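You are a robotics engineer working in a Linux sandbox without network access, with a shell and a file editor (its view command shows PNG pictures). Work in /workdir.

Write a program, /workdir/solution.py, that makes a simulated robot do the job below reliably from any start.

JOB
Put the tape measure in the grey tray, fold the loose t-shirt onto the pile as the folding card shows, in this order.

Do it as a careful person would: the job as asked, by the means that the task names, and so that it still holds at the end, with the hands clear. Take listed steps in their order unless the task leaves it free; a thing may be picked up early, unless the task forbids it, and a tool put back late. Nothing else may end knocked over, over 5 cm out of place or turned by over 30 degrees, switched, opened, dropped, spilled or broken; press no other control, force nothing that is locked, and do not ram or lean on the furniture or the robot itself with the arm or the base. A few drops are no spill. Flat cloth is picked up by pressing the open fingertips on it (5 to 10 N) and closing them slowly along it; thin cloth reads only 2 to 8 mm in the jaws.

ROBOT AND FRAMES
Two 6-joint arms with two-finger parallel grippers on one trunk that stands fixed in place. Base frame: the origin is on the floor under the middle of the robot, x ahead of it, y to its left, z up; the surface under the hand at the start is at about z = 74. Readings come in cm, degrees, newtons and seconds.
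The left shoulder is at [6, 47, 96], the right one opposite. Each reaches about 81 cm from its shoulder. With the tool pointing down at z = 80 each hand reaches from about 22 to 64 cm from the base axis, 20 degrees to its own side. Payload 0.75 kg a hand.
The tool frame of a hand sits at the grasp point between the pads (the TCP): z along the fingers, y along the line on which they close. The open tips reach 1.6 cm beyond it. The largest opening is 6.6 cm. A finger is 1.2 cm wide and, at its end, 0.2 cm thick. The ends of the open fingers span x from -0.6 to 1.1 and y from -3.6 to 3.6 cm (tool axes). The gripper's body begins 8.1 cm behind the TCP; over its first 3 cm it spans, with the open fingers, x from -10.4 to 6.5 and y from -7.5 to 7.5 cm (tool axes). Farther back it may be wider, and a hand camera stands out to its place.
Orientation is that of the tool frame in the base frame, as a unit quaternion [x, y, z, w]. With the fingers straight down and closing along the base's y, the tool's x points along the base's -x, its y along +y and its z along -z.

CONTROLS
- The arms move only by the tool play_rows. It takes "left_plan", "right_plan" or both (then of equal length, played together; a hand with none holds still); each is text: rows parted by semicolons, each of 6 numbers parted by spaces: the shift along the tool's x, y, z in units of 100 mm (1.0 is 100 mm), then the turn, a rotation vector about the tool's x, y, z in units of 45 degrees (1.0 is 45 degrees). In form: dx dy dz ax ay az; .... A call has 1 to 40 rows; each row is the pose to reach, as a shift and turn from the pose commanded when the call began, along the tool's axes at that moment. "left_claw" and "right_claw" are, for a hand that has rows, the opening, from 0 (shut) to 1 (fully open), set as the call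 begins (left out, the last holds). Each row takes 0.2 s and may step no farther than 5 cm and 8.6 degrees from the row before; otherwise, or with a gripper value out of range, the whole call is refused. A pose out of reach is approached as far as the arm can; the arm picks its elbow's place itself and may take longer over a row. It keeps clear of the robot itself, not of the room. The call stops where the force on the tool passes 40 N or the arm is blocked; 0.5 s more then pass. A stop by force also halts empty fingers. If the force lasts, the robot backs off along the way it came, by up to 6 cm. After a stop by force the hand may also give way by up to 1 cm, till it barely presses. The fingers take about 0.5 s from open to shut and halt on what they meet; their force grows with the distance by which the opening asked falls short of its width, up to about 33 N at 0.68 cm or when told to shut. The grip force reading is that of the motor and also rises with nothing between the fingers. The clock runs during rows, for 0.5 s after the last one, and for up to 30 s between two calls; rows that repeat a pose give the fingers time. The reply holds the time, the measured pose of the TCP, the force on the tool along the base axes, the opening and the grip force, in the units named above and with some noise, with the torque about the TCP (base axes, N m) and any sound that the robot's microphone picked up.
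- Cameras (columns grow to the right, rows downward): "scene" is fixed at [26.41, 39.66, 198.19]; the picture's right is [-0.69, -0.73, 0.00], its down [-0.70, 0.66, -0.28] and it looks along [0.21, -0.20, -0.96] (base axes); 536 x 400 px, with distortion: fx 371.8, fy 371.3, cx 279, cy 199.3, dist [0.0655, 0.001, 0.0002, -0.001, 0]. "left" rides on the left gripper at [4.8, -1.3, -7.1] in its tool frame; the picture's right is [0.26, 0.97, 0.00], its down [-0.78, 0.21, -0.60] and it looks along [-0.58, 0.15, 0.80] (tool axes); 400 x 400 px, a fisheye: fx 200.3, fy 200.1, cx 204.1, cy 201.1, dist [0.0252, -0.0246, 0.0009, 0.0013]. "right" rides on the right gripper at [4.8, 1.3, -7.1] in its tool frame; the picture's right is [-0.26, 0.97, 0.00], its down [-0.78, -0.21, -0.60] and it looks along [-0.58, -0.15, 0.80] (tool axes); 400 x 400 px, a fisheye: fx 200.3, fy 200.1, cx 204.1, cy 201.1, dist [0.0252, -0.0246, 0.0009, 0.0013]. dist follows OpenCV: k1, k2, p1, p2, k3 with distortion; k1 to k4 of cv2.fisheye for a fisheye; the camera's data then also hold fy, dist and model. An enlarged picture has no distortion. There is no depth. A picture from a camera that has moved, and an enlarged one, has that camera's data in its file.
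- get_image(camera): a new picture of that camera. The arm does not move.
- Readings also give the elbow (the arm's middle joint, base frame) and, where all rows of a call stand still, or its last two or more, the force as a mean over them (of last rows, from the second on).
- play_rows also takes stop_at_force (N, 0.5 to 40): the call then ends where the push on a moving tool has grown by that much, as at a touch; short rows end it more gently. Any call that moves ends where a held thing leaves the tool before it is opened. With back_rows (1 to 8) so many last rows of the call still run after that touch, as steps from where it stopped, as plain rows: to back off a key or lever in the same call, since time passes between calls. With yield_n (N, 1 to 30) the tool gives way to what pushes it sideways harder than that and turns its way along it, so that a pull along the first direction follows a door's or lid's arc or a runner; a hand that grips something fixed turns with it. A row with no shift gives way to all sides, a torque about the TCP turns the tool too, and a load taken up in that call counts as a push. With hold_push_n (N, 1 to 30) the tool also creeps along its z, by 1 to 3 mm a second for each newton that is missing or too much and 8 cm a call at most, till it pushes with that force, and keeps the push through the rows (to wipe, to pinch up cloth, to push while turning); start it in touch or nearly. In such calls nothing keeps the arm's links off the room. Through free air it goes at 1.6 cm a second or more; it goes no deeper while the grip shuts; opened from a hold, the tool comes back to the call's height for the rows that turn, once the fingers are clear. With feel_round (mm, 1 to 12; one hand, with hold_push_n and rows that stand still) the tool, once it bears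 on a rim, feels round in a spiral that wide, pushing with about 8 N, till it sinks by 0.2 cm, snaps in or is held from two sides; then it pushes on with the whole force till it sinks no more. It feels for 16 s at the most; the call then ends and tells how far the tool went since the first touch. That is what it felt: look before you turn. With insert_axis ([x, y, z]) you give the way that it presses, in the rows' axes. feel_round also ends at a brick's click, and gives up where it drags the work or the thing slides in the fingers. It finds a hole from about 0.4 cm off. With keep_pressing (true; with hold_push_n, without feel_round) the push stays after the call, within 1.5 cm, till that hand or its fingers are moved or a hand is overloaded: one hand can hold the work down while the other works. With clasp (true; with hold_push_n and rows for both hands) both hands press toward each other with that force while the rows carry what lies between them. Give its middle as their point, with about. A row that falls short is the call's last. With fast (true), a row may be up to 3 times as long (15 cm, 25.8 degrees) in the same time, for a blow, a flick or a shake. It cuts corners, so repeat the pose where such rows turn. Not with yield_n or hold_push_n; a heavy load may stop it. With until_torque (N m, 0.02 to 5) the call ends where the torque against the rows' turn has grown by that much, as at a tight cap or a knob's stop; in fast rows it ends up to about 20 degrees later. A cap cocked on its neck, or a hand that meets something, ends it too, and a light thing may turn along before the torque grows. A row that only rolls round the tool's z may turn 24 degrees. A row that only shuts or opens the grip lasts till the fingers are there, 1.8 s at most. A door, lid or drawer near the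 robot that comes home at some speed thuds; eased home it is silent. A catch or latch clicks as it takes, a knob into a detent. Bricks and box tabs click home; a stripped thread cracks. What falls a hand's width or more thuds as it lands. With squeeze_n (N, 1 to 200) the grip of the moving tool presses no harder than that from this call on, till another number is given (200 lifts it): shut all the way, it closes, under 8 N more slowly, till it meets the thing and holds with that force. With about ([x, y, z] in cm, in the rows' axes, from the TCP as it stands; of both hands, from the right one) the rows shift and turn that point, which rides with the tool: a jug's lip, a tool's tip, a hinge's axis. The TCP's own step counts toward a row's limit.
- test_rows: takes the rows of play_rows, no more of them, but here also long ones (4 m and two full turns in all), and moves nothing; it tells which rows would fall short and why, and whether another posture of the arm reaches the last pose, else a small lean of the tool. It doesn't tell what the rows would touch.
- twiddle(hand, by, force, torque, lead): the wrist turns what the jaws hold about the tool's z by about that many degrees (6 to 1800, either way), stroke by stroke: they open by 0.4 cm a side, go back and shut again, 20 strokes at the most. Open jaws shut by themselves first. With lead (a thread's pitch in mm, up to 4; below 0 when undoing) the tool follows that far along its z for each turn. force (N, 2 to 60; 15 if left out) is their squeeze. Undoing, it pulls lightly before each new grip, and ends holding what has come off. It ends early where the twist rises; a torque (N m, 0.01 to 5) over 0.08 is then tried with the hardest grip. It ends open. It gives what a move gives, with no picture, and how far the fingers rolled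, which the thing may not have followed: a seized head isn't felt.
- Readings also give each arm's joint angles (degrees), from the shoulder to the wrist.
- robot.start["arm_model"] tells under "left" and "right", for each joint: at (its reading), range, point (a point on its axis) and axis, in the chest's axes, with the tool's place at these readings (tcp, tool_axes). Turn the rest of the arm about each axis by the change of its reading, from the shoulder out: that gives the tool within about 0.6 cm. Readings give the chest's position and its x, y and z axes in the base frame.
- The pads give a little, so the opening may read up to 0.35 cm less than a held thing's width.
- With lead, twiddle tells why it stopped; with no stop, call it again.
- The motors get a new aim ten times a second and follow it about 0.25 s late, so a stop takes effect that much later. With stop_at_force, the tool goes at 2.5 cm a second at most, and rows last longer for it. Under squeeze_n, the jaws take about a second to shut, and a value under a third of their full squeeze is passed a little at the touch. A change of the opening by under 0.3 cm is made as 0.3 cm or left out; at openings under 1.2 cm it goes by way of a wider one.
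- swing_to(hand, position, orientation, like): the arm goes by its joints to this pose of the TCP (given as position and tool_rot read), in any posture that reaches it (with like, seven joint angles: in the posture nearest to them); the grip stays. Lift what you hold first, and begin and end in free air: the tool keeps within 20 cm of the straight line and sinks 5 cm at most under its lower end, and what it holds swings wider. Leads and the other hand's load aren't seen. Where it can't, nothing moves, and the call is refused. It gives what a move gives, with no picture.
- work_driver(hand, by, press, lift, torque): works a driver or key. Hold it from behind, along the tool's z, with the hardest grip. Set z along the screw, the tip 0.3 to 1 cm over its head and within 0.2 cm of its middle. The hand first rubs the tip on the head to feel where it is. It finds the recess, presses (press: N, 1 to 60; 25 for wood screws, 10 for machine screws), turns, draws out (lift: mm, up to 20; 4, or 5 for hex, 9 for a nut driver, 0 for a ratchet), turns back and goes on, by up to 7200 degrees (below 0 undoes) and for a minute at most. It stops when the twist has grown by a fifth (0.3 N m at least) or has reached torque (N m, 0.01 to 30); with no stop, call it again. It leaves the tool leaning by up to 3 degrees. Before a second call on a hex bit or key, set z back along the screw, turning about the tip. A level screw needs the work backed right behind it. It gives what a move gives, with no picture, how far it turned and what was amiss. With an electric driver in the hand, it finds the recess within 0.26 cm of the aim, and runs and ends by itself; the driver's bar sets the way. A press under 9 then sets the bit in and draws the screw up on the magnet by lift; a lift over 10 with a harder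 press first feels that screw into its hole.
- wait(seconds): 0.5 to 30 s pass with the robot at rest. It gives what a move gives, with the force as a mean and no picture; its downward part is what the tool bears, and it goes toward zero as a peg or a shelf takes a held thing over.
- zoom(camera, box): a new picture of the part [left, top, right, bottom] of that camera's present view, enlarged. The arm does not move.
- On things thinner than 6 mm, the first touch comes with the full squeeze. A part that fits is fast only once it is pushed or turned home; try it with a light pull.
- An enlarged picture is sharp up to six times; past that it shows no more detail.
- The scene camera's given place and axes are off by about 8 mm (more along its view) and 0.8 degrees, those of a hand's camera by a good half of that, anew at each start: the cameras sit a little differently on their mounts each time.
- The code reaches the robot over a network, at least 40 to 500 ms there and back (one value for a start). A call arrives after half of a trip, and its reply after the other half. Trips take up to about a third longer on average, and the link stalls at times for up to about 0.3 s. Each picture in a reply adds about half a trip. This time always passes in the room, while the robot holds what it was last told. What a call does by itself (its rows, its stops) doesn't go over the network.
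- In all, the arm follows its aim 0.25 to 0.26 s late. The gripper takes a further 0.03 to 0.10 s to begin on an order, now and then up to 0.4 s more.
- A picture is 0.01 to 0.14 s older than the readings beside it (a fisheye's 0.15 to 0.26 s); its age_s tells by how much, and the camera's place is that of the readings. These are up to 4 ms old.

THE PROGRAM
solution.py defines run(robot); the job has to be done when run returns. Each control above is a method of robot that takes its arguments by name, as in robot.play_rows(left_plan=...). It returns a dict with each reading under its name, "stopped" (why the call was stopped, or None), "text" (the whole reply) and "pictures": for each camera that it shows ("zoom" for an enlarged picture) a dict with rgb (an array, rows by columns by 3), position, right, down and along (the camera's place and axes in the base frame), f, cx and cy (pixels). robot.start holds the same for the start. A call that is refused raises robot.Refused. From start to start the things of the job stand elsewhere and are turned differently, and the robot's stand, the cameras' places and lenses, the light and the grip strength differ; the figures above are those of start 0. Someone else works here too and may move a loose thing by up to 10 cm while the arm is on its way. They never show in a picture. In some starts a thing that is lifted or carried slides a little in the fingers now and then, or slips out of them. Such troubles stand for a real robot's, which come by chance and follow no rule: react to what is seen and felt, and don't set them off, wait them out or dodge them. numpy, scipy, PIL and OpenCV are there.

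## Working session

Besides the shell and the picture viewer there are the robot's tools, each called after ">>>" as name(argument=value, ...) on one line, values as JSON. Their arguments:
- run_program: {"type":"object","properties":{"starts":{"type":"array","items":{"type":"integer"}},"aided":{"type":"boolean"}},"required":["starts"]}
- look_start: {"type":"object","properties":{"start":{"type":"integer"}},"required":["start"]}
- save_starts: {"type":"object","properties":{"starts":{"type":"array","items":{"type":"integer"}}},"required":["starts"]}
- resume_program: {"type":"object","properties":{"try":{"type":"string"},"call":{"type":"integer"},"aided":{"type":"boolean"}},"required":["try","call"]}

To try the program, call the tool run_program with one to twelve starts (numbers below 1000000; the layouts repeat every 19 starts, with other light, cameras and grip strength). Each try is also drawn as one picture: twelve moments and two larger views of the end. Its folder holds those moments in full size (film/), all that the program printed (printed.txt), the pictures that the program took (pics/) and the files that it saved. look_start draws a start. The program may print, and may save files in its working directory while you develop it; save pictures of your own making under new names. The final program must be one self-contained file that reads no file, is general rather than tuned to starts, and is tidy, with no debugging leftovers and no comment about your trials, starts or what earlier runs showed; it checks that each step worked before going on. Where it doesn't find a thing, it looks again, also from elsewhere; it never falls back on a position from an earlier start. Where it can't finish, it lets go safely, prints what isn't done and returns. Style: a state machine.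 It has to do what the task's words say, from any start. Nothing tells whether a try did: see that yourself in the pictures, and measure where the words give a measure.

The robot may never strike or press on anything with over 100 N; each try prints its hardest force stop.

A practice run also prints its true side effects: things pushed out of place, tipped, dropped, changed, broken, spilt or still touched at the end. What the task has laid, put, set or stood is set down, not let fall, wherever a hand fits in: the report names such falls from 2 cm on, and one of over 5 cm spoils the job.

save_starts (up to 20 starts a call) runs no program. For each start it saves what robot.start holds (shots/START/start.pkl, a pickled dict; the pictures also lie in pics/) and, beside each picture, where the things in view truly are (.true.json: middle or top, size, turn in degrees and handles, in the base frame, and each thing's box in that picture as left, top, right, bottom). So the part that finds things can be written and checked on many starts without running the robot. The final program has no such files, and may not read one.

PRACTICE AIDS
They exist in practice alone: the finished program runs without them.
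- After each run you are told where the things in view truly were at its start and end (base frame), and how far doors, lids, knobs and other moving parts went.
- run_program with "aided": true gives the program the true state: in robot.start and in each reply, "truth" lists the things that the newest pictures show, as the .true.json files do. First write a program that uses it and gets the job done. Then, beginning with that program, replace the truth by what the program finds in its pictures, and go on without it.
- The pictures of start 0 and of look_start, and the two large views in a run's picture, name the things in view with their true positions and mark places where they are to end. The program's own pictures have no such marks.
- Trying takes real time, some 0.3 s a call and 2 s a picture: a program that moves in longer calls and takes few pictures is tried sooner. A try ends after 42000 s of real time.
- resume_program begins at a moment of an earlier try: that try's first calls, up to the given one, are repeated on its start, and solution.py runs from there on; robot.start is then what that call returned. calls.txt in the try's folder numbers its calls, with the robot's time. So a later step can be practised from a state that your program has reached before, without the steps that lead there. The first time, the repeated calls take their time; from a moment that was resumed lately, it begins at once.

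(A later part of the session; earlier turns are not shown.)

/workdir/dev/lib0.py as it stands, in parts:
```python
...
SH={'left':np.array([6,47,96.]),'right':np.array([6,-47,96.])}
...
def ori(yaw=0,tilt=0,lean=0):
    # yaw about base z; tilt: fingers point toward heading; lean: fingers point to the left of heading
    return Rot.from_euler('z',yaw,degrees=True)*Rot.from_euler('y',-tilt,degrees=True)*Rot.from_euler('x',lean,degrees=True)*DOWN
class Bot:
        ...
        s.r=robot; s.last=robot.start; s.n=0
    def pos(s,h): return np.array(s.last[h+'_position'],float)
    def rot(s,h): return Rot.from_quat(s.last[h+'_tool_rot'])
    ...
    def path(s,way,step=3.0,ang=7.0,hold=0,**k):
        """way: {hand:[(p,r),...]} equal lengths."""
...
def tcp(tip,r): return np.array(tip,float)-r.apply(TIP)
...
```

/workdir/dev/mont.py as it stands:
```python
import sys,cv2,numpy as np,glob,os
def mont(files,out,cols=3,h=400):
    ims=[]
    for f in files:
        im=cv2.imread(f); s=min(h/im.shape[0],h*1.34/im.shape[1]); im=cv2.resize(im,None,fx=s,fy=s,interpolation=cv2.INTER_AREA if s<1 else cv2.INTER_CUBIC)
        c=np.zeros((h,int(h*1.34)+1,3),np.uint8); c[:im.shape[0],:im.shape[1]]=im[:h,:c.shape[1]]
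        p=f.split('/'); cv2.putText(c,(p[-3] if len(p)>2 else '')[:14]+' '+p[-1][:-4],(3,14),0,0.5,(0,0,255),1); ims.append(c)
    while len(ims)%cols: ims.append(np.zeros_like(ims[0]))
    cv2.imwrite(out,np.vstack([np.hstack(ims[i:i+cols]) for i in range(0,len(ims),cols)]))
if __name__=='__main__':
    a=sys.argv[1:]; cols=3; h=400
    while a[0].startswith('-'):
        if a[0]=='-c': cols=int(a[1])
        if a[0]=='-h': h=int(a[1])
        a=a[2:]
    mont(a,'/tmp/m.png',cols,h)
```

>>> run_program(starts=[0,5,8,12], aided=true)

```text
start 0: the program ran to its end; ended at 34 s after 18 calls; force stops 0; side effects: none; picture: runs/004_start0/film.png
truly, at the start (base frame, cm): tape measure middle [29.2, -17.6, 74.9], turned -51.0 degrees; works tray top [40.9, -30.4, 74.4], turned -58.0 degrees; blue t-shirt middle [49.1, 9.0, 74.2], its own corners (two of the hem, then the upper outer ends) [[24.3, 23.2, 74.2], [27.8, -9.9, 74.2], [63.2, -14.9, 74.3], [57.9, 35.3, 74.3]], the middle of its top edge [69.3, 11.2, 74.2], 100% lying open; grey tray middle [40.9, -30.4, 75.0], turned -58.0 degrees; folded blue t-shirt middle [41.7, 47.0, 77.1], turned -89.0 degrees; folded blue t-shirt middle [41.6, 47.4, 75.0], turned -91.0 degrees
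truly, at the end (base frame, cm): tape measure middle [29.2, -17.6, 74.9], turned -51.0 degrees; works tray top [40.9, -30.4, 74.4], turned -58.0 degrees; blue t-shirt middle [39.1, -12.9, 75.0], its own corners (two of the hem, then the upper outer ends) [[40.6, -6.0, 75.6], [66.2, -14.3, 76.0], [37.6, -15.5, 74.1], [20.6, -9.3, 68.6]], the middle of its top edge [24.0, -19.1, 74.2], 51% lying open; folded blue t-shirt middle [41.7, 47.0, 77.1], turned -89.0 degrees; grey tray middle [40.9, -30.4, 75.0], turned -58.0 degrees; folded blue t-shirt middle [41.6, 47.4, 75.0], turned -91.0 degrees
0.0 degrees)
#4 push t=7.3 real=32 stop=None
    l tip=[25.51 21.59 74.84] z=[ 0.05 -0.49 -0.87] F=[-1.4, 0.7, 3.3] w=5.0 g=0.2
    r tip=[28.58 -7.68 74.86] z=[-0.05  0.5  -0.86] F=[-2.9, -5.3, 10.8] w=5.0 g=0.1
#5 close t=13.3 real=119 stop=None
    l tip=[25.67 21.19 74.73] z=[ 0.06 -0.51 -0.86] F=[1.7, -2.0, 4.1] w=0.18 g=32.6
    r tip=[28.79 -7.52 74.87] z=[-0.05  0.5  -0.86] F=[-1.8, -3.1, 9.6] w=0.37 g=8.7
#8 up t=18.0 real=70 stop=None
    l tip=[ 16.97  14.1  116.83] z=[-0.01 -0.48 -0.88] F=[-0.5, 1.5, -4.4] w=0.0 g=22.7
    r tip=[ 17.09 -14.02 116.69] z=[-0.01  0.47 -0.88] F=[0.1, 1.3, -4.1] w=0.37 g=8.2
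    SHIRT {'centre': [18.9, -9.8, 89.8], 'top_z': 117.4, 'own_corners': [[11.6, 6.0, 94.7], [16.7, -15.4, 116.4], [18.9, -22.7, 81.9], [19.0, 4.6, 68.8]], 'lies_open': 0.16, 'neck': [18.3, -20.2, 73.0]}
#11 mid t=20.2 real=15 stop=stopped in row 1 (left hand): the held thing left the tool; the commanded pose is now the measured one
    l tip=[ 17.03  14.01 116.54] z=[-0.   -0.47 -0.88] F=[-0.5, -0.4, 0.6] w=0.0 g=22.9
    r tip=[ 17.11 -14.07 116.44] z=[-0.01  0.47 -0.88] F=[0.3, -0.1, -0.7] w=0.37 g=8.5
    stopped in row 1 (left hand): the held thing left the tool; the commanded pose is now the measured one
    SHIRT {'centre': [19.1, -12.2, 88.4], 'top_z': 117.1, 'own_corners': [[14.0, -12.7, 88.1], [16.8, -15.4, 116.0], [22.9, -15.7, 81.1], [19.5, -5.5, 66.0]], 'lies_open': 0.11, 'neck': [21.2, -16.4, 72.6]}
#13 end t=26.6 real=76 stop=None
    l tip=[65.45 13.9  76.04] z=[ 0.29 -0.71 -0.64] F=[-10.5, 2.9, 3.6] w=0.0 g=22.8
    r tip=[ 65.53 -14.    76.3 ] z=[ 0.29  0.71 -0.64] F=[-9.4, -3.2, 3.3] w=0.37 g=8.2
    SHIRT {'centre': [39.2, -12.9, 75.1], 'top_z': 77.6, 'own_corners': [[40.7, -6.0, 75.6], [64.2, -15.0, 74.8], [37.7, -15.5, 74.1], [20.4, -9.3, 68.7]], 'lies_open': 0.51, 'neck': [24.0, -19.1, 74.2]}
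#15 open t=28.4 real=19 stop=None
    l tip=[65.45 13.84 76.05] z=[ 0.29 -0.71 -0.64] F=[-3.4, 1.5, 1.4] w=4.59 g=0.1
    r tip=[ 65.71 -14.05  76.4 ] z=[ 0.29  0.71 -0.64] F=[-5.8, -2.1, 4.3] w=4.59 g=0.0
#17 away t=33.0 real=4 stop=None
    l tip=[ 34.73  37.67 100.6 ] z=[ 0.02 -0.01 -1.  ] F=[3.8, -0.8, -0.2] w=4.59 g=0.1
    r tip=[ 34.81 -37.8  100.42] z=[ 0.02  0.02 -1.  ] F=[5.9, 2.2, 0.4] w=4.62 g=0.1
    SHIRT {'centre': [39.1, -12.9, 75.0], 'top_z': 77.6, 'own_corners': [[40.6, -6.0, 75.6], [66.2, -14.3, 76.0], [37.6, -15.5, 74.1], [20.6, -9.3, 68.6]], 'lies_open': 0.51, 'neck': [24.0, -19.1, 74.2]}
Wed Dec 30 14:10:07 2026

start 5: the program ran to its end; ended at 30 s after 18 calls; force stops 0; side effects: none; picture: runs/004_start5/film.png
truly, at the start (base frame, cm): tape measure middle [37.9, -13.0, 74.9], turned -79.0 degrees; works tray top [48.1, -25.9, 74.4], turned -102.0 degrees; blue t-shirt middle [49.1, 9.0, 74.2], its own corners (two of the hem, then the upper outer ends) [[24.3, 23.2, 74.2], [27.8, -9.9, 74.2], [63.2, -14.9, 74.3], [57.9, 35.3, 74.3]], the middle of its top edge [69.3, 11.2, 74.2], 100% lying open; grey tray middle [48.1, -25.9, 75.0], turned -102.0 degrees
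truly, at the end (base frame, cm): tape measure middle [37.9, -13.0, 74.9], turned -79.0 degrees; works tray top [48.1, -25.9, 74.4], turned -102.0 degrees; blue t-shirt middle [43.0, -10.4, 75.6], its own corners (two of the hem, then the upper outer ends) [[38.6, -18.3, 78.0], [65.6, -15.3, 75.5], [33.7, -16.8, 74.6], [35.0, 10.7, 74.1]], the middle of its top edge [50.1, -11.2, 74.2], 40% lying open; folded blue t-shirt middle [42.2, 49.8, 77.1], turned -75.0 degrees; folded blue t-shirt middle [42.0, 50.7, 75.0], turned -78.0 degrees; grey tray middle [48.1, -25.9, 75.0], turned -102.0 degrees
rt by 1.3 cm and 0.0 degrees)
#4 push t=7.4 real=26 stop=None
    l tip=[25.72 21.66 74.8 ] z=[ 0.06 -0.49 -0.87] F=[-0.1, 1.2, 3.1] w=5.01 g=0.0
    r tip=[28.82 -7.69 74.78] z=[-0.05  0.51 -0.86] F=[-3.1, -3.9, 14.0] w=4.98 g=0.0
#5 close t=13.3 real=102 stop=None
    l tip=[25.76 21.34 74.68] z=[ 0.06 -0.51 -0.86] F=[1.0, 0.5, 7.2] w=0.0 g=19.7
    r tip=[29.28 -7.77 74.83] z=[-0.04  0.51 -0.86] F=[-0.3, 0.3, 10.4] w=0.42 g=5.6
#8 up t=15.8 real=30 stop=stopped in row 3 (left hand): the held thing left the tool; the commanded pose is now the measured one
    l tip=[25.29 21.17 81.  ] z=[-0.   -0.48 -0.88] F=[0.7, 0.3, -1.5] w=0.0 g=20.0
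    r tip=[26.6  -8.49 80.55] z=[-0.03  0.48 -0.88] F=[-1.0, -1.1, 0.5] w=0.39 g=4.9
    stopped in row 3 (left hand): the held thing left the tool; the commanded pose is now the measured one
    SHIRT {'centre': [45.8, 6.3, 74.5], 'top_z': 81.3, 'own_corners': [[22.0, 21.6, 74.2], [26.1, -9.8, 80.7], [58.5, -18.3, 74.2], [55.9, 32.1, 74.3]], 'lies_open': 1.0, 'neck': [66.0, 7.4, 74.2]}
#11 mid t=21.7 real=76 stop=None
    l tip=[54.69 14.53 83.68] z=[ 0.12 -0.64 -0.76] F=[-6.9, 3.4, 1.6] w=0.0 g=19.1
    r tip=[ 54.38 -14.69  83.75] z=[ 0.12  0.64 -0.76] F=[-7.6, -3.1, 0.9] w=0.39 g=4.8
    SHIRT {'centre': [35.2, -10.9, 76.1], 'top_z': 84.0, 'own_corners': [[29.3, -18.5, 75.9], [53.7, -15.8, 83.2], [25.8, -18.9, 74.1], [32.1, 11.7, 74.2]], 'lies_open': 0.42, 'neck': [43.8, -12.1, 74.2]}
#13 end t=23.9 real=29 stop=None
    l tip=[66.05 14.18 76.49] z=[ 0.29 -0.71 -0.64] F=[-10.9, 3.4, 4.1] w=0.0 g=19.7
    r tip=[ 66.17 -14.13  76.52] z=[ 0.3   0.71 -0.64] F=[-10.7, -3.3, 3.7] w=0.39 g=5.1
    SHIRT {'centre': [43.2, -10.4, 75.7], 'top_z': 79.6, 'own_corners': [[38.7, -18.2, 78.1], [65.5, -15.0, 75.8], [33.8, -16.8, 74.8], [35.0, 10.7, 74.1]], 'lies_open': 0.4, 'neck': [50.2, -11.2, 74.2]}
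#15 open t=25.6 real=18 stop=None
    l tip=[66.22 14.02 76.61] z=[ 0.3  -0.71 -0.63] F=[2.4, 0.1, 1.2] w=4.59 g=0.1
    r tip=[ 66.34 -14.14  76.57] z=[ 0.3   0.71 -0.64] F=[-3.1, -1.4, 2.1] w=4.65 g=0.1
#17 away t=30.1 real=6 stop=None
    l tip=[ 34.99  37.89 100.73] z=[ 0.01 -0.01 -1.  ] F=[4.2, -1.4, -0.1] w=4.59 g=0.0
    r tip=[ 34.81 -37.79 100.75] z=[ 0.02  0.01 -1.  ] F=[6.0, 1.8, 1.3] w=4.65 g=0.1
    SHIRT {'centre': [43.0, -10.4, 75.6], 'top_z': 79.5, 'own_corners': [[38.6, -18.3, 78.0], [65.6, -15.3, 75.5], [33.7, -16.8, 74.6], [35.0, 10.7, 74.1]], 'lies_open': 0.4, 'neck': [50.1, -11.2, 74.2]}
Wed Dec 30 14:09:21 2026

start 8: the program ran to its end; ended at 31 s after 18 calls; force stops 0; side effects: none; picture: runs/004_start8/film.png
truly, at the start (base frame, cm): tape measure middle [37.8, -13.8, 74.9], turned -42.0 degrees; works tray top [38.1, -28.0, 74.4], turned -111.0 degrees; blue t-shirt middle [49.1, 9.0, 74.2], its own corners (two of the hem, then the upper outer ends) [[24.3, 23.2, 74.2], [27.8, -9.9, 74.2], [63.2, -14.9, 74.3], [57.9, 35.3, 74.3]], the middle of its top edge [69.3, 11.2, 74.2], 100% lying open; grey tray middle [38.1, -28.0, 75.0], turned -111.0 degrees; folded blue t-shirt middle [40.0, 47.1, 77.1], turned -92.0 degrees; folded blue t-shirt middle [39.9, 47.2, 75.0], turned -95.0 degrees
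truly, at the end (base frame, cm): tape measure middle [42.0, -14.6, 74.9], turned -46.0 degrees; works tray top [38.1, -28.0, 74.4], turned -111.0 degrees; blue t-shirt middle [46.5, -3.7, 74.8], its own corners (two of the hem, then the upper outer ends) [[65.8, 14.0, 75.6], [67.3, -15.2, 76.4], [41.4, -18.9, 74.1], [30.1, 13.4, 75.8]], the middle of its top edge [26.8, -8.3, 74.2], 84% lying open; folded blue t-shirt middle [40.0, 47.1, 77.1], turned -92.0 degrees; folded blue t-shirt middle [39.9, 47.2, 75.0], turned -95.0 degrees; grey tray middle [38.1, -28.0, 75.0], turned -111.0 degrees
p=[28.31 -7.91 74.97] z=[-0.06  0.49 -0.87] F=[-0.6, -2.1, 3.6] w=5.01 g=0.0
    left hand out of reach, approached as far as the arm can: row 3 (row 3: the arm would meet the robot's body; short by 1.5 cm and 0.0 degrees)
#4 push t=8.1 real=18 stop=None
    l tip=[25.54 21.52 74.99] z=[ 0.06 -0.49 -0.87] F=[0.1, 0.6, 2.5] w=5.01 g=0.0
    r tip=[28.46 -7.57 74.17] z=[-0.06  0.51 -0.86] F=[-3.1, -4.4, 13.6] w=4.95 g=0.0
#5 close t=10.6 real=39 stop=None
    l tip=[25.42 21.4  74.58] z=[ 0.06 -0.5  -0.87] F=[-3.3, 2.7, 10.1] w=0.12 g=29.3
    r tip=[28.75 -7.67 74.  ] z=[-0.05  0.51 -0.86] F=[-2.0, -4.0, 10.8] w=0.24 g=28.6
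#8 up t=15.9 real=70 stop=None
    l tip=[ 20.06  14.51 118.14] z=[-0.01 -0.49 -0.87] F=[-2.9, 4.7, -5.2] w=0.09 g=28.9
    r tip=[ 19.97 -14.01 117.77] z=[-0.01  0.48 -0.88] F=[0.4, 1.0, -3.7] w=0.24 g=29.2
    SHIRT {'centre': [20.3, -1.8, 96.2], 'top_z': 119.5, 'own_corners': [[19.7, 15.2, 117.1], [18.5, -15.5, 117.9], [19.6, -17.8, 84.4], [18.3, 14.2, 80.9]], 'lies_open': 0.17, 'neck': [20.4, -4.3, 76.2]}
#11 mid t=20.0 real=42 stop=None
    l tip=[55.98 14.34 84.08] z=[ 0.12 -0.64 -0.76] F=[-7.7, 3.5, 1.4] w=0.09 g=28.9
    r tip=[ 55.65 -14.14  84.21] z=[ 0.13  0.65 -0.75] F=[-4.7, -1.3, 1.6] w=0.24 g=29.3
    SHIRT {'centre': [38.4, -2.3, 76.4], 'top_z': 86.5, 'own_corners': [[55.6, 14.8, 82.9], [56.1, -16.0, 84.2], [36.9, -17.9, 74.7], [23.5, 15.7, 75.8]], 'lies_open': 0.74, 'neck': [19.7, -5.7, 71.9]}
#13 end t=22.8 real=38 stop=None
    l tip=[65.69 13.82 76.43] z=[ 0.29 -0.7  -0.65] F=[-10.6, 3.0, 4.4] w=0.09 g=29.0
    r tip=[ 65.68 -14.15  76.8 ] z=[ 0.3   0.71 -0.64] F=[-9.8, -2.9, 3.7] w=0.24 g=29.5
    SHIRT {'centre': [46.5, -3.7, 75.0], 'top_z': 79.1, 'own_corners': [[65.6, 14.2, 75.2], [66.5, -16.4, 76.6], [41.4, -18.9, 74.1], [30.1, 13.4, 75.8]], 'lies_open': 0.79, 'neck': [26.8, -8.3, 74.3]}
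#15 open t=25.0 real=23 stop=None
    l tip=[65.94 13.81 76.41] z=[ 0.3  -0.7  -0.64] F=[-7.5, 2.5, 2.8] w=4.68 g=0.1
    r tip=[ 66.02 -14.13  76.82] z=[ 0.3   0.71 -0.64] F=[3.2, 0.7, 0.7] w=4.68 g=0.0
#17 away t=29.9 real=5 stop=None
    l tip=[ 34.8   37.85 100.82] z=[ 0.02 -0.02 -1.  ] F=[5.6, -1.7, 0.1] w=4.68 g=0.1
    r tip=[ 35.09 -37.95 100.92] z=[ 0.02  0.01 -1.  ] F=[6.1, 1.0, 1.7] w=4.68 g=0.1
    SHIRT {'centre': [46.5, -3.7, 74.8], 'top_z': 77.8, 'own_corners': [[65.8, 14.0, 75.6], [67.3, -15.2, 76.4], [41.4, -18.9, 74.1], [30.1, 13.4, 75.8]], 'lies_open': 0.84, 'neck': [26.8, -8.3, 74.2]}
Wed Dec 30 14:08:45 2026

start 12: the program ran to its end; ended at 23 s after 18 calls; force stops 0; side effects: none; picture: runs/004_start12/film.png
truly, at the start (base frame, cm): tape measure middle [34.1, -13.6, 74.9], turned -41.0 degrees; works tray top [44.3, -25.5, 74.4], turned -70.0 degrees; blue t-shirt middle [49.1, 9.0, 74.2], its own corners (two of the hem, then the upper outer ends) [[24.3, 23.2, 74.2], [27.8, -9.9, 74.2], [63.2, -14.9, 74.3], [57.9, 35.3, 74.3]], the middle of its top edge [69.3, 11.2, 74.2], 100% lying open; grey tray middle [44.3, -25.5, 75.0], turned -70.0 degrees
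truly, at the end (base frame, cm): tape measure middle [34.1, -13.6, 74.9], turned -41.0 degrees; works tray top [44.3, -25.5, 74.4], turned -70.0 degrees; blue t-shirt middle [49.1, 9.0, 74.2], its own corners (two of the hem, then the upper outer ends) [[24.3, 23.2, 74.2], [27.8, -9.9, 74.2], [63.2, -14.9, 74.3], [57.9, 35.3, 74.3]], the middle of its top edge [69.3, 11.2, 74.2], 100% lying open; folded blue t-shirt middle [44.4, 48.9, 77.1], turned -105.0 degrees; folded blue t-shirt middle [44.2, 49.2, 75.0], turned -107.0 degrees; grey tray middle [44.3, -25.5, 75.0], turned -70.0 degrees
  right hand out of reach, approached as far as the arm can: row 4 (row 4: joint 2 at its end (1 is at the shoulder); short by 0.0 cm and 0.0 degrees)
#5 close t=7.5 real=3 stop=None
    l tip=[63.42 24.89 75.8 ] z=[ 0.41 -0.58 -0.7 ] F=[-5.0, 1.3, 4.0] w=0.0 g=25.5
    r tip=[65.56 -3.82 77.97] z=[ 0.41  0.58 -0.71] F=[8.9, 5.0, 0.0] w=0.0 g=24.6
#8 up t=12.1 real=10 stop=None
    l tip=[ 68.03  14.31 118.6 ] z=[ 0.71 -0.7  -0.07] F=[-10.4, 3.8, -1.8] w=0.0 g=25.7
    r tip=[ 67.93 -14.51 119.16] z=[ 0.7   0.71 -0.06] F=[-10.3, -2.9, -1.8] w=0.0 g=25.0
    SHIRT {'centre': [49.1, 9.0, 74.2], 'top_z': 74.8, 'own_corners': [[24.3, 23.2, 74.2], [27.8, -9.9, 74.2], [63.2, -14.9, 74.3], [57.9, 35.3, 74.3]], 'lies_open': 1.0, 'neck': [69.3, 11.2, 74.2]}
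#11 mid t=16.0 real=7 stop=None
    l tip=[36.46 13.82 85.68] z=[ 0.25 -0.71 -0.65] F=[1.6, -0.1, 3.4] w=0.0 g=25.4
    r tip=[ 36.72 -13.92  85.6 ] z=[ 0.26  0.71 -0.66] F=[1.0, 1.0, 2.8] w=0.0 g=24.9
    SHIRT {'centre': [49.1, 9.0, 74.2], 'top_z': 74.8, 'own_corners': [[24.3, 23.2, 74.2], [27.8, -9.9, 74.2], [63.2, -14.9, 74.3], [57.9, 35.3, 74.3]], 'lies_open': 1.0, 'neck': [69.3, 11.2, 74.2]}
#13 end t=17.6 real=3 stop=None
    l tip=[31.34 13.99 81.15] z=[ 0.21 -0.71 -0.67] F=[1.8, -1.4, 4.9] w=0.0 g=26.1
    r tip=[ 31.29 -13.94  81.21] z=[ 0.21  0.71 -0.67] F=[0.1, 1.7, 2.7] w=0.0 g=25.4
    left hand out of reach, approached as far as the arm can: row 4 (row 4: joint 6 at its end (1 is at the shoulder); short by 2.5 cm and 1.0 degrees) | right hand out of reach, approached as far as the arm can: row 4 (row 4: joint 6 at its end (1 is at the shoulder); short by 2.5 cm and 1.0 degrees)
    SHIRT {'centre': [49.1, 9.0, 74.2], 'top_z': 74.8, 'own_corners': [[24.3, 23.2, 74.2], [27.8, -9.9, 74.2], [63.2, -14.9, 74.3], [57.9, 35.3, 74.3]], 'lies_open': 1.0, 'neck': [69.3, 11.2, 74.2]}
#15 open t=18.9 real=2 stop=None
    l tip=[31.27 14.05 81.07] z=[ 0.21 -0.71 -0.67] F=[0.3, 0.3, 1.3] w=4.58 g=0.0
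    r tip=[ 31.24 -13.93  81.18] z=[ 0.21  0.71 -0.67] F=[0.8, 0.3, 3.5] w=4.62 g=0.0
#17 away t=23.1 real=5 stop=None
    l tip=[ 34.55  37.54 100.43] z=[ 0.03 -0.01 -1.  ] F=[-5.1, 2.3, -3.5] w=4.58 g=0.0
    r tip=[ 34.26 -38.11  99.9 ] z=[-0.01  0.01 -1.  ] F=[-5.9, -1.8, -4.1] w=4.62 g=0.0
    SHIRT {'centre': [49.1, 9.0, 74.2], 'top_z': 74.8, 'own_corners': [[24.3, 23.2, 74.2], [27.8, -9.9, 74.2], [63.2, -14.9, 74.3], [57.9, 35.3, 74.3]], 'lies_open': 1.0, 'neck': [69.3, 11.2, 74.2]}
Wed Dec 30 14:04:21 2026
```

```bash
cd /workdir; head -22 runs/004_start0/printed.txt | cut -c1-260; head -22 runs/004_start12/printed.txt| cut -c1-300; ls runs/004_start8/pics/*.png; python3 dev/mont.py $(ls runs/004_start8/pics/*.png | tail -n +4) $(ls runs/004_start0/pics/*.png | tail -n +4 | head -2)
```

```text
Wed Dec 30 14:03:30 2026
#2 above t=4.2 real=2 stop=None
    l tip=[25.67 21.12 79.55] z=[ 0.06 -0.51 -0.86] F=[0.8, -0.1, 2.4] w=5.0 g=0.0
    r tip=[28.52 -7.86 79.15] z=[-0.05  0.5  -0.86] F=[1.3, 0.9, 3.0] w=5.0 g=0.1
#3 low t=5.6 real=5 stop=None
    l tip=[25.65 21.43 76.36] z=[ 0.06 -0.5  -0.87] F=[-1.4, -0.3, 1.4] w=5.0 g=0.1
    r tip=[28.27 -8.05 74.99] z=[-0.06  0.49 -0.87] F=[-1.4, -3.5, 4.1] w=5.0 g=0.0
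    left hand out of reach, approached as far as the arm can: row 3 (row 3: the arm would meet the robot's body; short by 1.4 cm and 0.0 degrees)
#4 push t=7.3 real=32 stop=None
    l tip=[25.51 21.59 74.84] z=[ 0.05 -0.49 -0.87] F=[-1.4, 0.7, 3.3] w=5.0 g=0.2
    r tip=[28.58 -7.68 74.86] z=[-0.05  0.5  -0.86] F=[-2.9, -5.3, 10.8] w=5.0 g=0.1
#5 close t=13.3 real=119 stop=None
    l tip=[25.67 21.19 74.73] z=[ 0.06 -0.51 -0.86] F=[1.7, -2.0, 4.1] w=0.18 g=32.6
    r tip=[28.79 -7.52 74.87] z=[-0.05  0.5  -0.86] F=[-1.8, -3.1, 9.6] w=0.37 g=8.7
#8 up t=18.0 real=70 stop=None
    l tip=[ 16.97  14.1  116.83] z=[-0.01 -0.48 -0.88] F=[-0.5, 1.5, -4.4] w=0.0 g=22.7
    r tip=[ 17.09 -14.02 116.69] z=[-0.01  0.47 -0.88] F=[0.1, 1.3, -4.1] w=0.37 g=8.2
    SHIRT {'centre': [18.9, -9.8, 89.8], 'top_z': 117.4, 'own_corners': [[11.6, 6.0, 94.7], [16.7, -15.4, 116.4], [18.9, -22.7, 81.9], [19.0, 4.6, 68.8]], 'lies_open': 0.16, 'neck': [18.3, -20.2, 73.0]}
#11 mid t=20.2 real=15 stop=stopped in row 1 (left hand): the held thing left the tool; the commanded pose is now the measured one
    l tip=[ 17.03  14.01 116.54] z=[-0.   -0.47 -0.88] F=[-0.5, -0.4, 0.6] w=0.0 g=22.9
    r tip=[ 17.11 -14.07 116.44] z=[-0.01  0.47 -0.88] F=[0.3, -0.1, -0.7] w=0.37 g=8.5
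    stopped in row 1 (left hand): the held thing left the tool; the commanded pose is now the measured one
Wed Dec 30 14:03:30 2026
50.03705933025281 60.42766440784074
#2 above t=3.7 real=2 stop=None
    l tip=[63.27 24.91 79.08] z=[ 0.4  -0.59 -0.7 ] F=[-8.0, 1.8, 3.2] w=5.0 g=0.0
    r tip=[66.07 -3.43 81.76] z=[ 0.41  0.58 -0.7 ] F=[3.0, 2.0, 2.4] w=5.0 g=0.0
    right hand out of reach, approached as far as the arm can: row 2 (row 2: joint 2 at its end (1 is at the shoulder); short by 2.2 cm and 0.0 degrees)
#3 low t=4.7 real=2 stop=None
    l tip=[63.36 24.91 77.56] z=[ 0.4  -0.59 -0.7 ] F=[-7.5, 3.0, 3.8] w=5.0 g=0.1
    r tip=[65.91 -3.52 80.34] z=[ 0.41  0.58 -0.7 ] F=[5.3, 3.2, 1.8] w=5.0 g=0.1
    right hand out of reach, approached as far as the arm can: row 2 (row 2: joint 2 at its end (1 is at the shoulder); short by 1.3 cm and 0.0 degrees)
#4 push t=6.1 real=2 stop=None
    l tip=[63.38 24.91 76.29] z=[ 0.4  -0.59 -0.7 ] F=[-7.4, 1.9, 3.7] w=5.0 g=0.1
    r tip=[65.81 -3.61 79.58] z=[ 0.41  0.58 -0.7 ] F=[4.0, 2.4, 2.1] w=5.0 g=0.0
    right hand out of reach, approached as far as the arm can: row 4 (row 4: joint 2 at its end (1 is at the shoulder); short by 0.0 cm and 0.0 degrees)
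#5 close t=7.5 real=3 stop=None
    l tip=[63.42 24.89 75.8 ] z=[ 0.41 -0.58 -0.7 ] F=[-5.0, 1.3, 4.0] w=0.0 g=25.5
    r tip=[65.56 -3.82 77.97] z=[ 0.41  0.58 -0.71] F=[8.9, 5.0, 0.0] w=0.0 g=24.6
#8 up t=12.1 real=10 stop=None
    l tip=[ 68.03  14.31 118.6 ] z=[ 0.71 -0.7  -0.07] F=[-10.4, 3.8, -1.8] w=0.0 g=25.7
    r tip=[ 67.93 -14.51 119.16] z=[ 0.7   0.71 -0.06] F=[-10.3, -2.9, -1.8] w=0.0 g=25.0
    SHIRT {'centre': [49.1, 9.0, 74.2], 'top_z': 74.8, 'own_corners': [[24.3, 23.2, 74.2], [27.8, -9.9, 74.2], [63.2, -14.9, 74.3], [57.9, 35.3, 74.3]], 'lies_open': 1.0, 'neck': [69.3, 11.2, 74.2]}
#11 mid t=16.0 real=7 stop=None
runs/004_start8/pics/000_left.png
runs/004_start8/pics/000_right.png
runs/004_start8/pics/000_scene.png
runs/004_start8/pics/007_left.png
runs/004_start8/pics/008_right.png
runs/004_start8/pics/011_zoom.png
runs/004_start8/pics/012_left.png
runs/004_start8/pics/015_zoom.png
runs/004_start8/pics/018_zoom.png
runs/004_start8/pics/023_zoom.png
```

View /tmp/m.png

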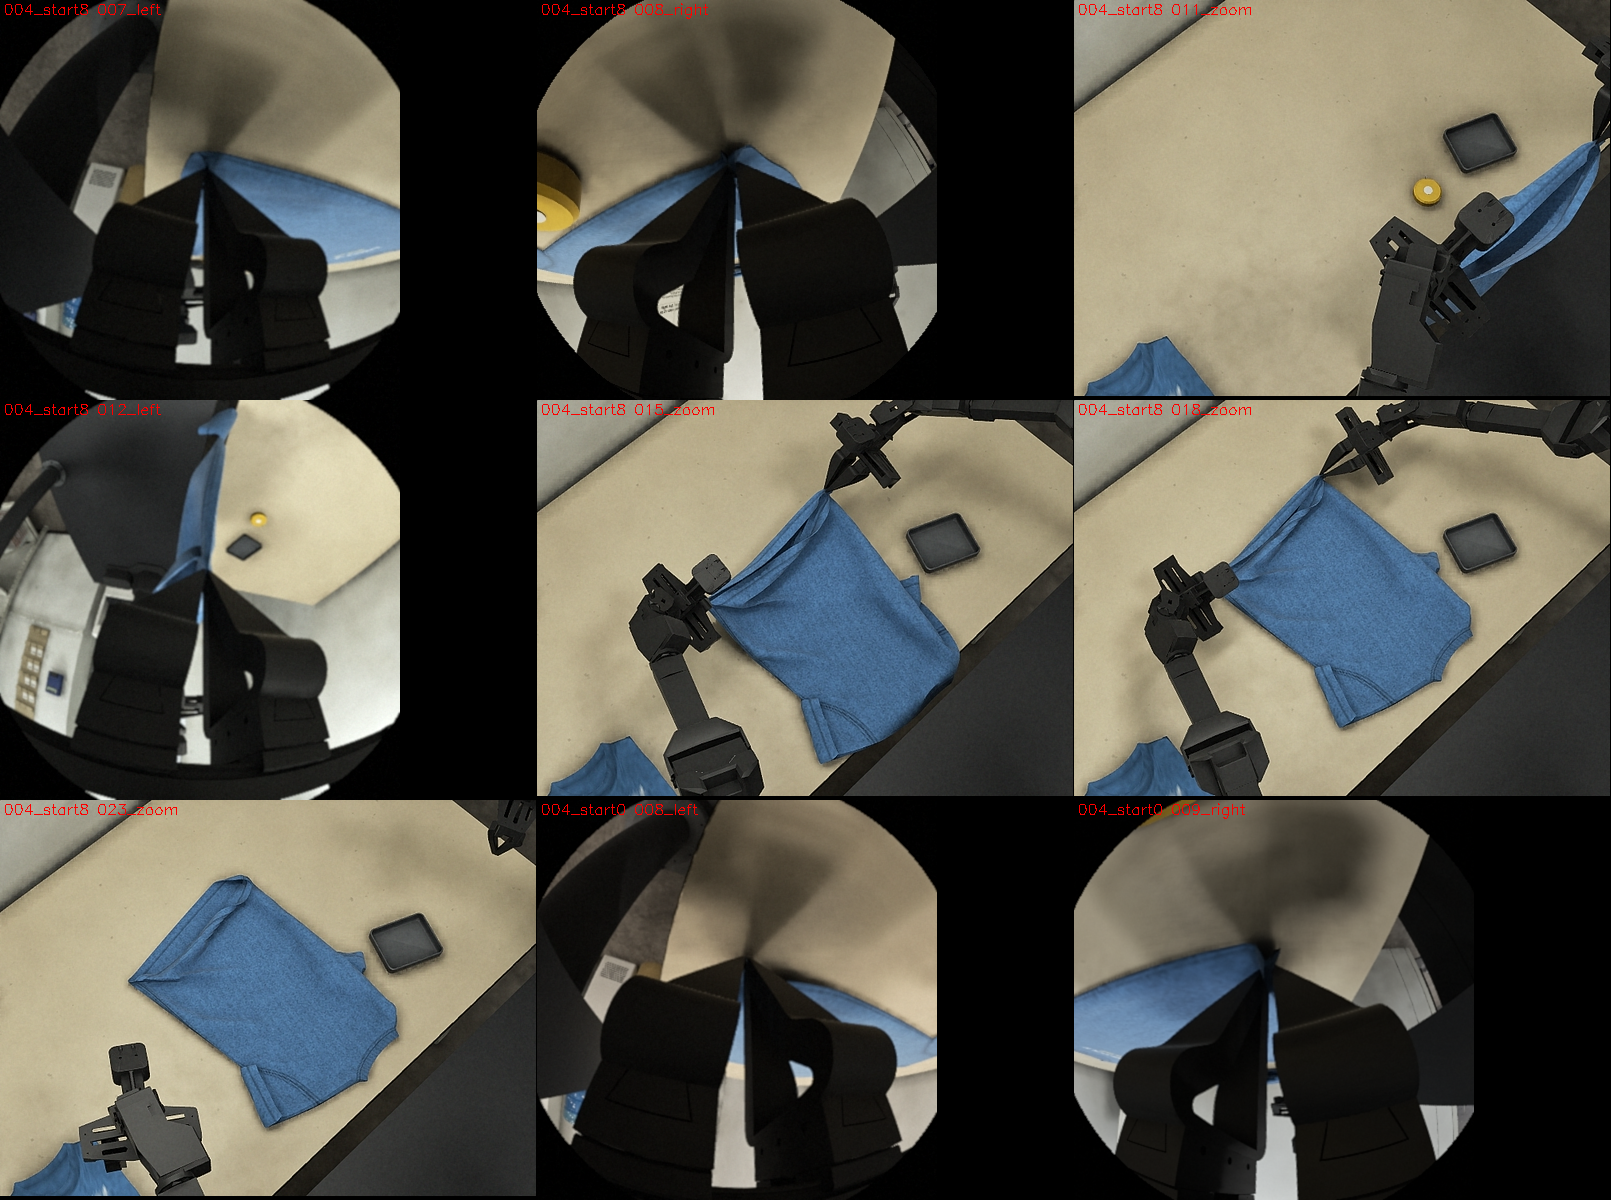

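```bash
cd /workdir; cat >> dev/lib0.py <<'E'
def project(c,P):
    P=np.asarray(P,float); d=P-np.array(c['position']); x=d@np.array(c['right']); y=d@np.array(c['down']); z=d@np.array(c['along'])
    k=c.get('dist'); m=c.get('model')
    if m=='fisheye':
        r=np.hypot(x,y)+1e-9; t=np.arctan2(r,z); s=t*(1+k[0]*t**2+k[1]*t**4+k[2]*t**6+k[3]*t**8)/r; a,b=x*s,y*s
    else:
        a,b=x/z,y/z
        if k is not None:
            r2=a*a+b*b; s=1+k[0]*r2+k[1]*r2**2+k[4]*r2**3
            a,b=a*s+2*k[2]*a*b+k[3]*(r2+2*a*a), b*s+k[2]*(r2+2*b*b)+2*k[3]*a*b
    return np.stack([c['cx']+c['f']*a,c['cy']+c.get('fy',c['f'])*b],-1)
def topview(c,z=74.2,x0=15,x1=80,y0=-40,y1=62,ppc=8,grid=True):
    X,Y=np.meshgrid(x1-(np.arange(int((x1-x0)*ppc))+.5)/ppc,y1-(np.arange(int((y1-y0)*ppc))+.5)/ppc,indexing='ij')
    uv=project(c,np.stack([X,Y,np.full_like(X,z)],-1)).astype(np.float32)
    im=cv2.remap(c['rgb'],uv[...,0],uv[...,1],cv2.INTER_CUBIC)[:,:,::-1].copy()
    if grid:
        for x in range(int(np.ceil(x0/10))*10,int(x1),10):
            for y in range(int(np.ceil(y0/10))*10,int(y1),10):
                cv2.drawMarker(im,(int((y1-y)*ppc),int((x1-x)*ppc)),(0,0,255),0,5,1)
            cv2.putText(im,str(x),(0,int((x1-x)*ppc)+4),0,.35,(0,0,255))
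        for y in range(int(np.ceil(y0/10))*10,int(y1),10): cv2.putText(im,str(y),(int((y1-y)*ppc)-8,im.shape[0]-3),0,.35,(0,0,255))
    return im
def loadpic(f):
    import json
    c=json.load(open(f[:-4]+'.json')); c['rgb']=cv2.imread(f)[:,:,::-1].copy(); return c
E
python3 - <<'E'
import sys; sys.path.insert(0,'dev')
from lib0 import *
a=topview(loadpic('runs/002_start0/pics/006_zoom.png'),x0=18,x1=76,y0=-22,y1=42,ppc=12)
b=topview(loadpic('shots/12/pics/000_scene.png'),x0=18,x1=76,y0=-22,y1=42,ppc=12)
cv2.imwrite('/tmp/m.png',np.hstack([a,b]))
a=topview(loadpic('shots/7/pics/000_scene.png'),x0=-5,x1=110,y0=-80,y1=90,ppc=4)
b=topview(loadpic('shots/10/pics/000_scene.png'),x0=-5,x1=110,y0=-80,y1=90,ppc=4)
cv2.imwrite('/tmp/m2.png',np.hstack([a,b]))
E
```

```text
(no output)
```

View /tmp/m.png

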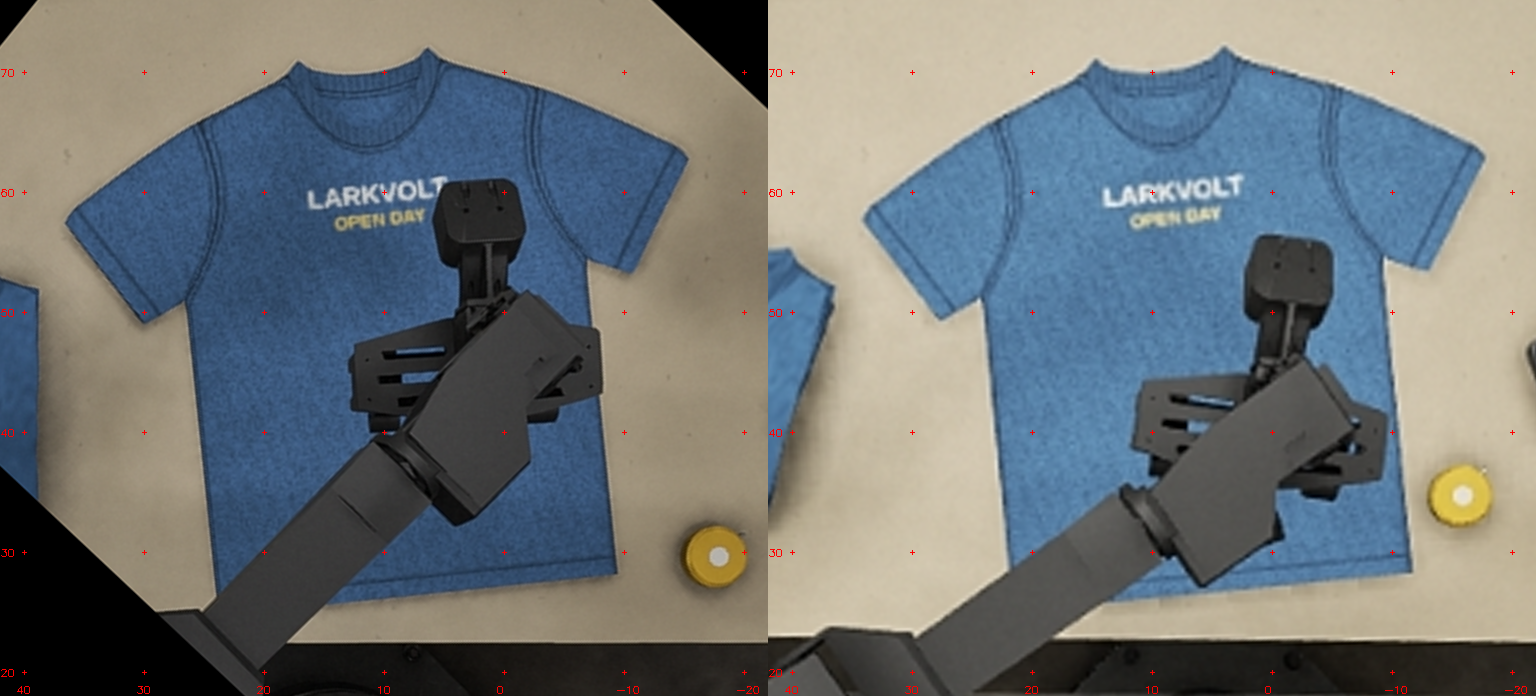

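View /tmp/m2.png

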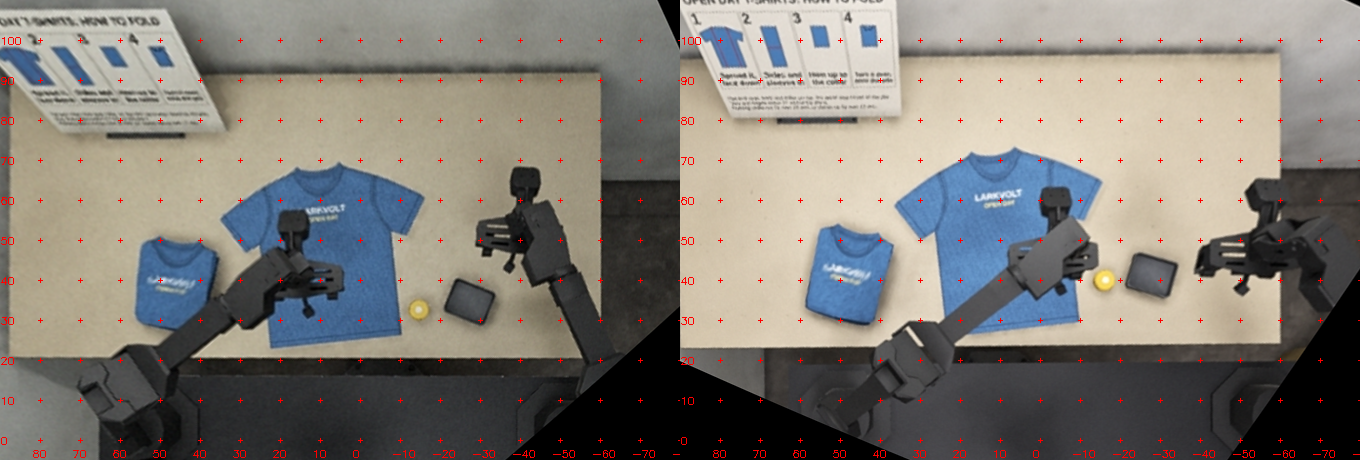

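```bash
cd /workdir; cat >> dev/lib0.py <<'E'
L1=np.hypot(30,6); OFF=np.degrees(np.arctan2(6,30)); L2=30.0; L3=20.0
def ik(h,p,r):
    """joints (waist heading, shoulder, elbow, roll, pitch, roll) for TCP pose; None if too far"""
    z=r.apply([0,0,1]); w=np.asarray(p)-L3*z-SH[h]; hd=np.arctan2(w[1],w[0]); rho=np.hypot(w[0],w[1]); d=np.hypot(rho,w[2])
    if d>L1+L2: return None
    a=np.degrees(np.arctan2(rho,w[2])-np.arccos((L1*L1+d*d-L2*L2)/(2*L1*d)))
    bend=np.degrees(np.arccos(np.clip((d*d-L1*L1-L2*L2)/(2*L1*L2),-1,1)))
    fa=a+bend
    F=Rot.from_euler('z',hd)*Rot.from_euler('y',fa,degrees=True)
    e=(F.inv()*r).as_euler('ZYZ',degrees=True)
    return np.array([np.degrees(hd),a-OFF,bend+OFF,e[0],e[1],e[2]])
def ok(h,p,r,m=2.0):
    q=ik(h,p,r)
    return q is not None and q[1]<70-m and q[2]>OFF+12 and q[2]<176 and q[4]<126-m
def fit(h,tip,r,axis=None,m=2.5):
    """lean r outward (or about axis) as little as needed to reach tip"""
    tip=np.asarray(tip,float)
    out=tip-SH[h]; out/=np.linalg.norm(out)
    z=r.apply([0,0,1])
    if axis is None: ax=np.cross(z,out); ax/=np.linalg.norm(ax)+1e-9
    else: ax=np.asarray(axis,float); ax=ax*np.sign(np.cross(ax,z)@out)
    for a in range(0,100):
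        rr=Rot.from_rotvec(ax*a,degrees=True)*r
        if ok(h,tcp(tip,rr),rr,m): return rr
    print('UNREACHABLE',h,tip); return None
E
python3 - <<'E'
import sys; sys.path.insert(0,'dev')
from lib0 import *
for h,p,q,j in [('left',[33.94,18.5,104.74],[0.001,0.986,0.001,0.168],[53.3,-0.5,95.2,-16.1,74.1,56.1]),('right',[36.14,-4.96,104.78],[0.001,0.986,-0.002,0.169],[60.8,25.8,58.1,-16.9,86.8,60.5]),('right',[30.93,-4.69,75.87],[0.006,1,0.005,0.006],[59.6,43.0,83.9,-0.3,52.2,60.4])]:
    print(ik(h,p,Rot.from_quat(q)),j)
for z in (74,78,82,88,96,110,124):
    o=[]
    for t in (0,10,20,30,40,50,60,75,90,110):
        r=ori(0,t); x=30
        while ok('left',tcp([6+x,47,z],r),r,1): x+=.1
        o.append(round(x,1))
    print(z,o)
E
```

```text
[-53.24  -0.54  95.21  16.07  74.15 -56.01] [53.3, -0.5, 95.2, -16.1, 74.1, 56.1]
[ 60.87  25.66  58.23 -17.06  86.73  60.55] [60.8, 25.8, 58.1, -16.9, 86.8, 60.5]
[59.62 42.93 83.98 -0.39 52.26 60.54] [59.6, 43.0, 83.9, -0.3, 52.2, 60.4]
74 [59.4, 63.1, 66.5, 69.6, 72.0, 73.6, 74.1, 72.2, 30, 30]
78 [59.9, 63.6, 67.2, 70.4, 73.2, 75.2, 76.2, 75.5, 30, 30]
82 [59.5, 63.3, 67.1, 70.7, 73.8, 76.1, 77.7, 77.9, 30, 30]
88 [58.5, 62.3, 66.1, 69.9, 73.3, 76.4, 78.7, 80.1, 78.9, 30]
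96 [56.0, 59.9, 63.9, 67.8, 71.6, 75.0, 77.8, 80.8, 81.4, 30]
110 [48.4, 52.3, 56.6, 61.1, 65.5, 69.7, 73.4, 77.7, 80.2, 80.3]
124 [30, 36.8, 43.1, 48.5, 54.1, 59.5, 64.5, 70.7, 74.9, 77.0]
```

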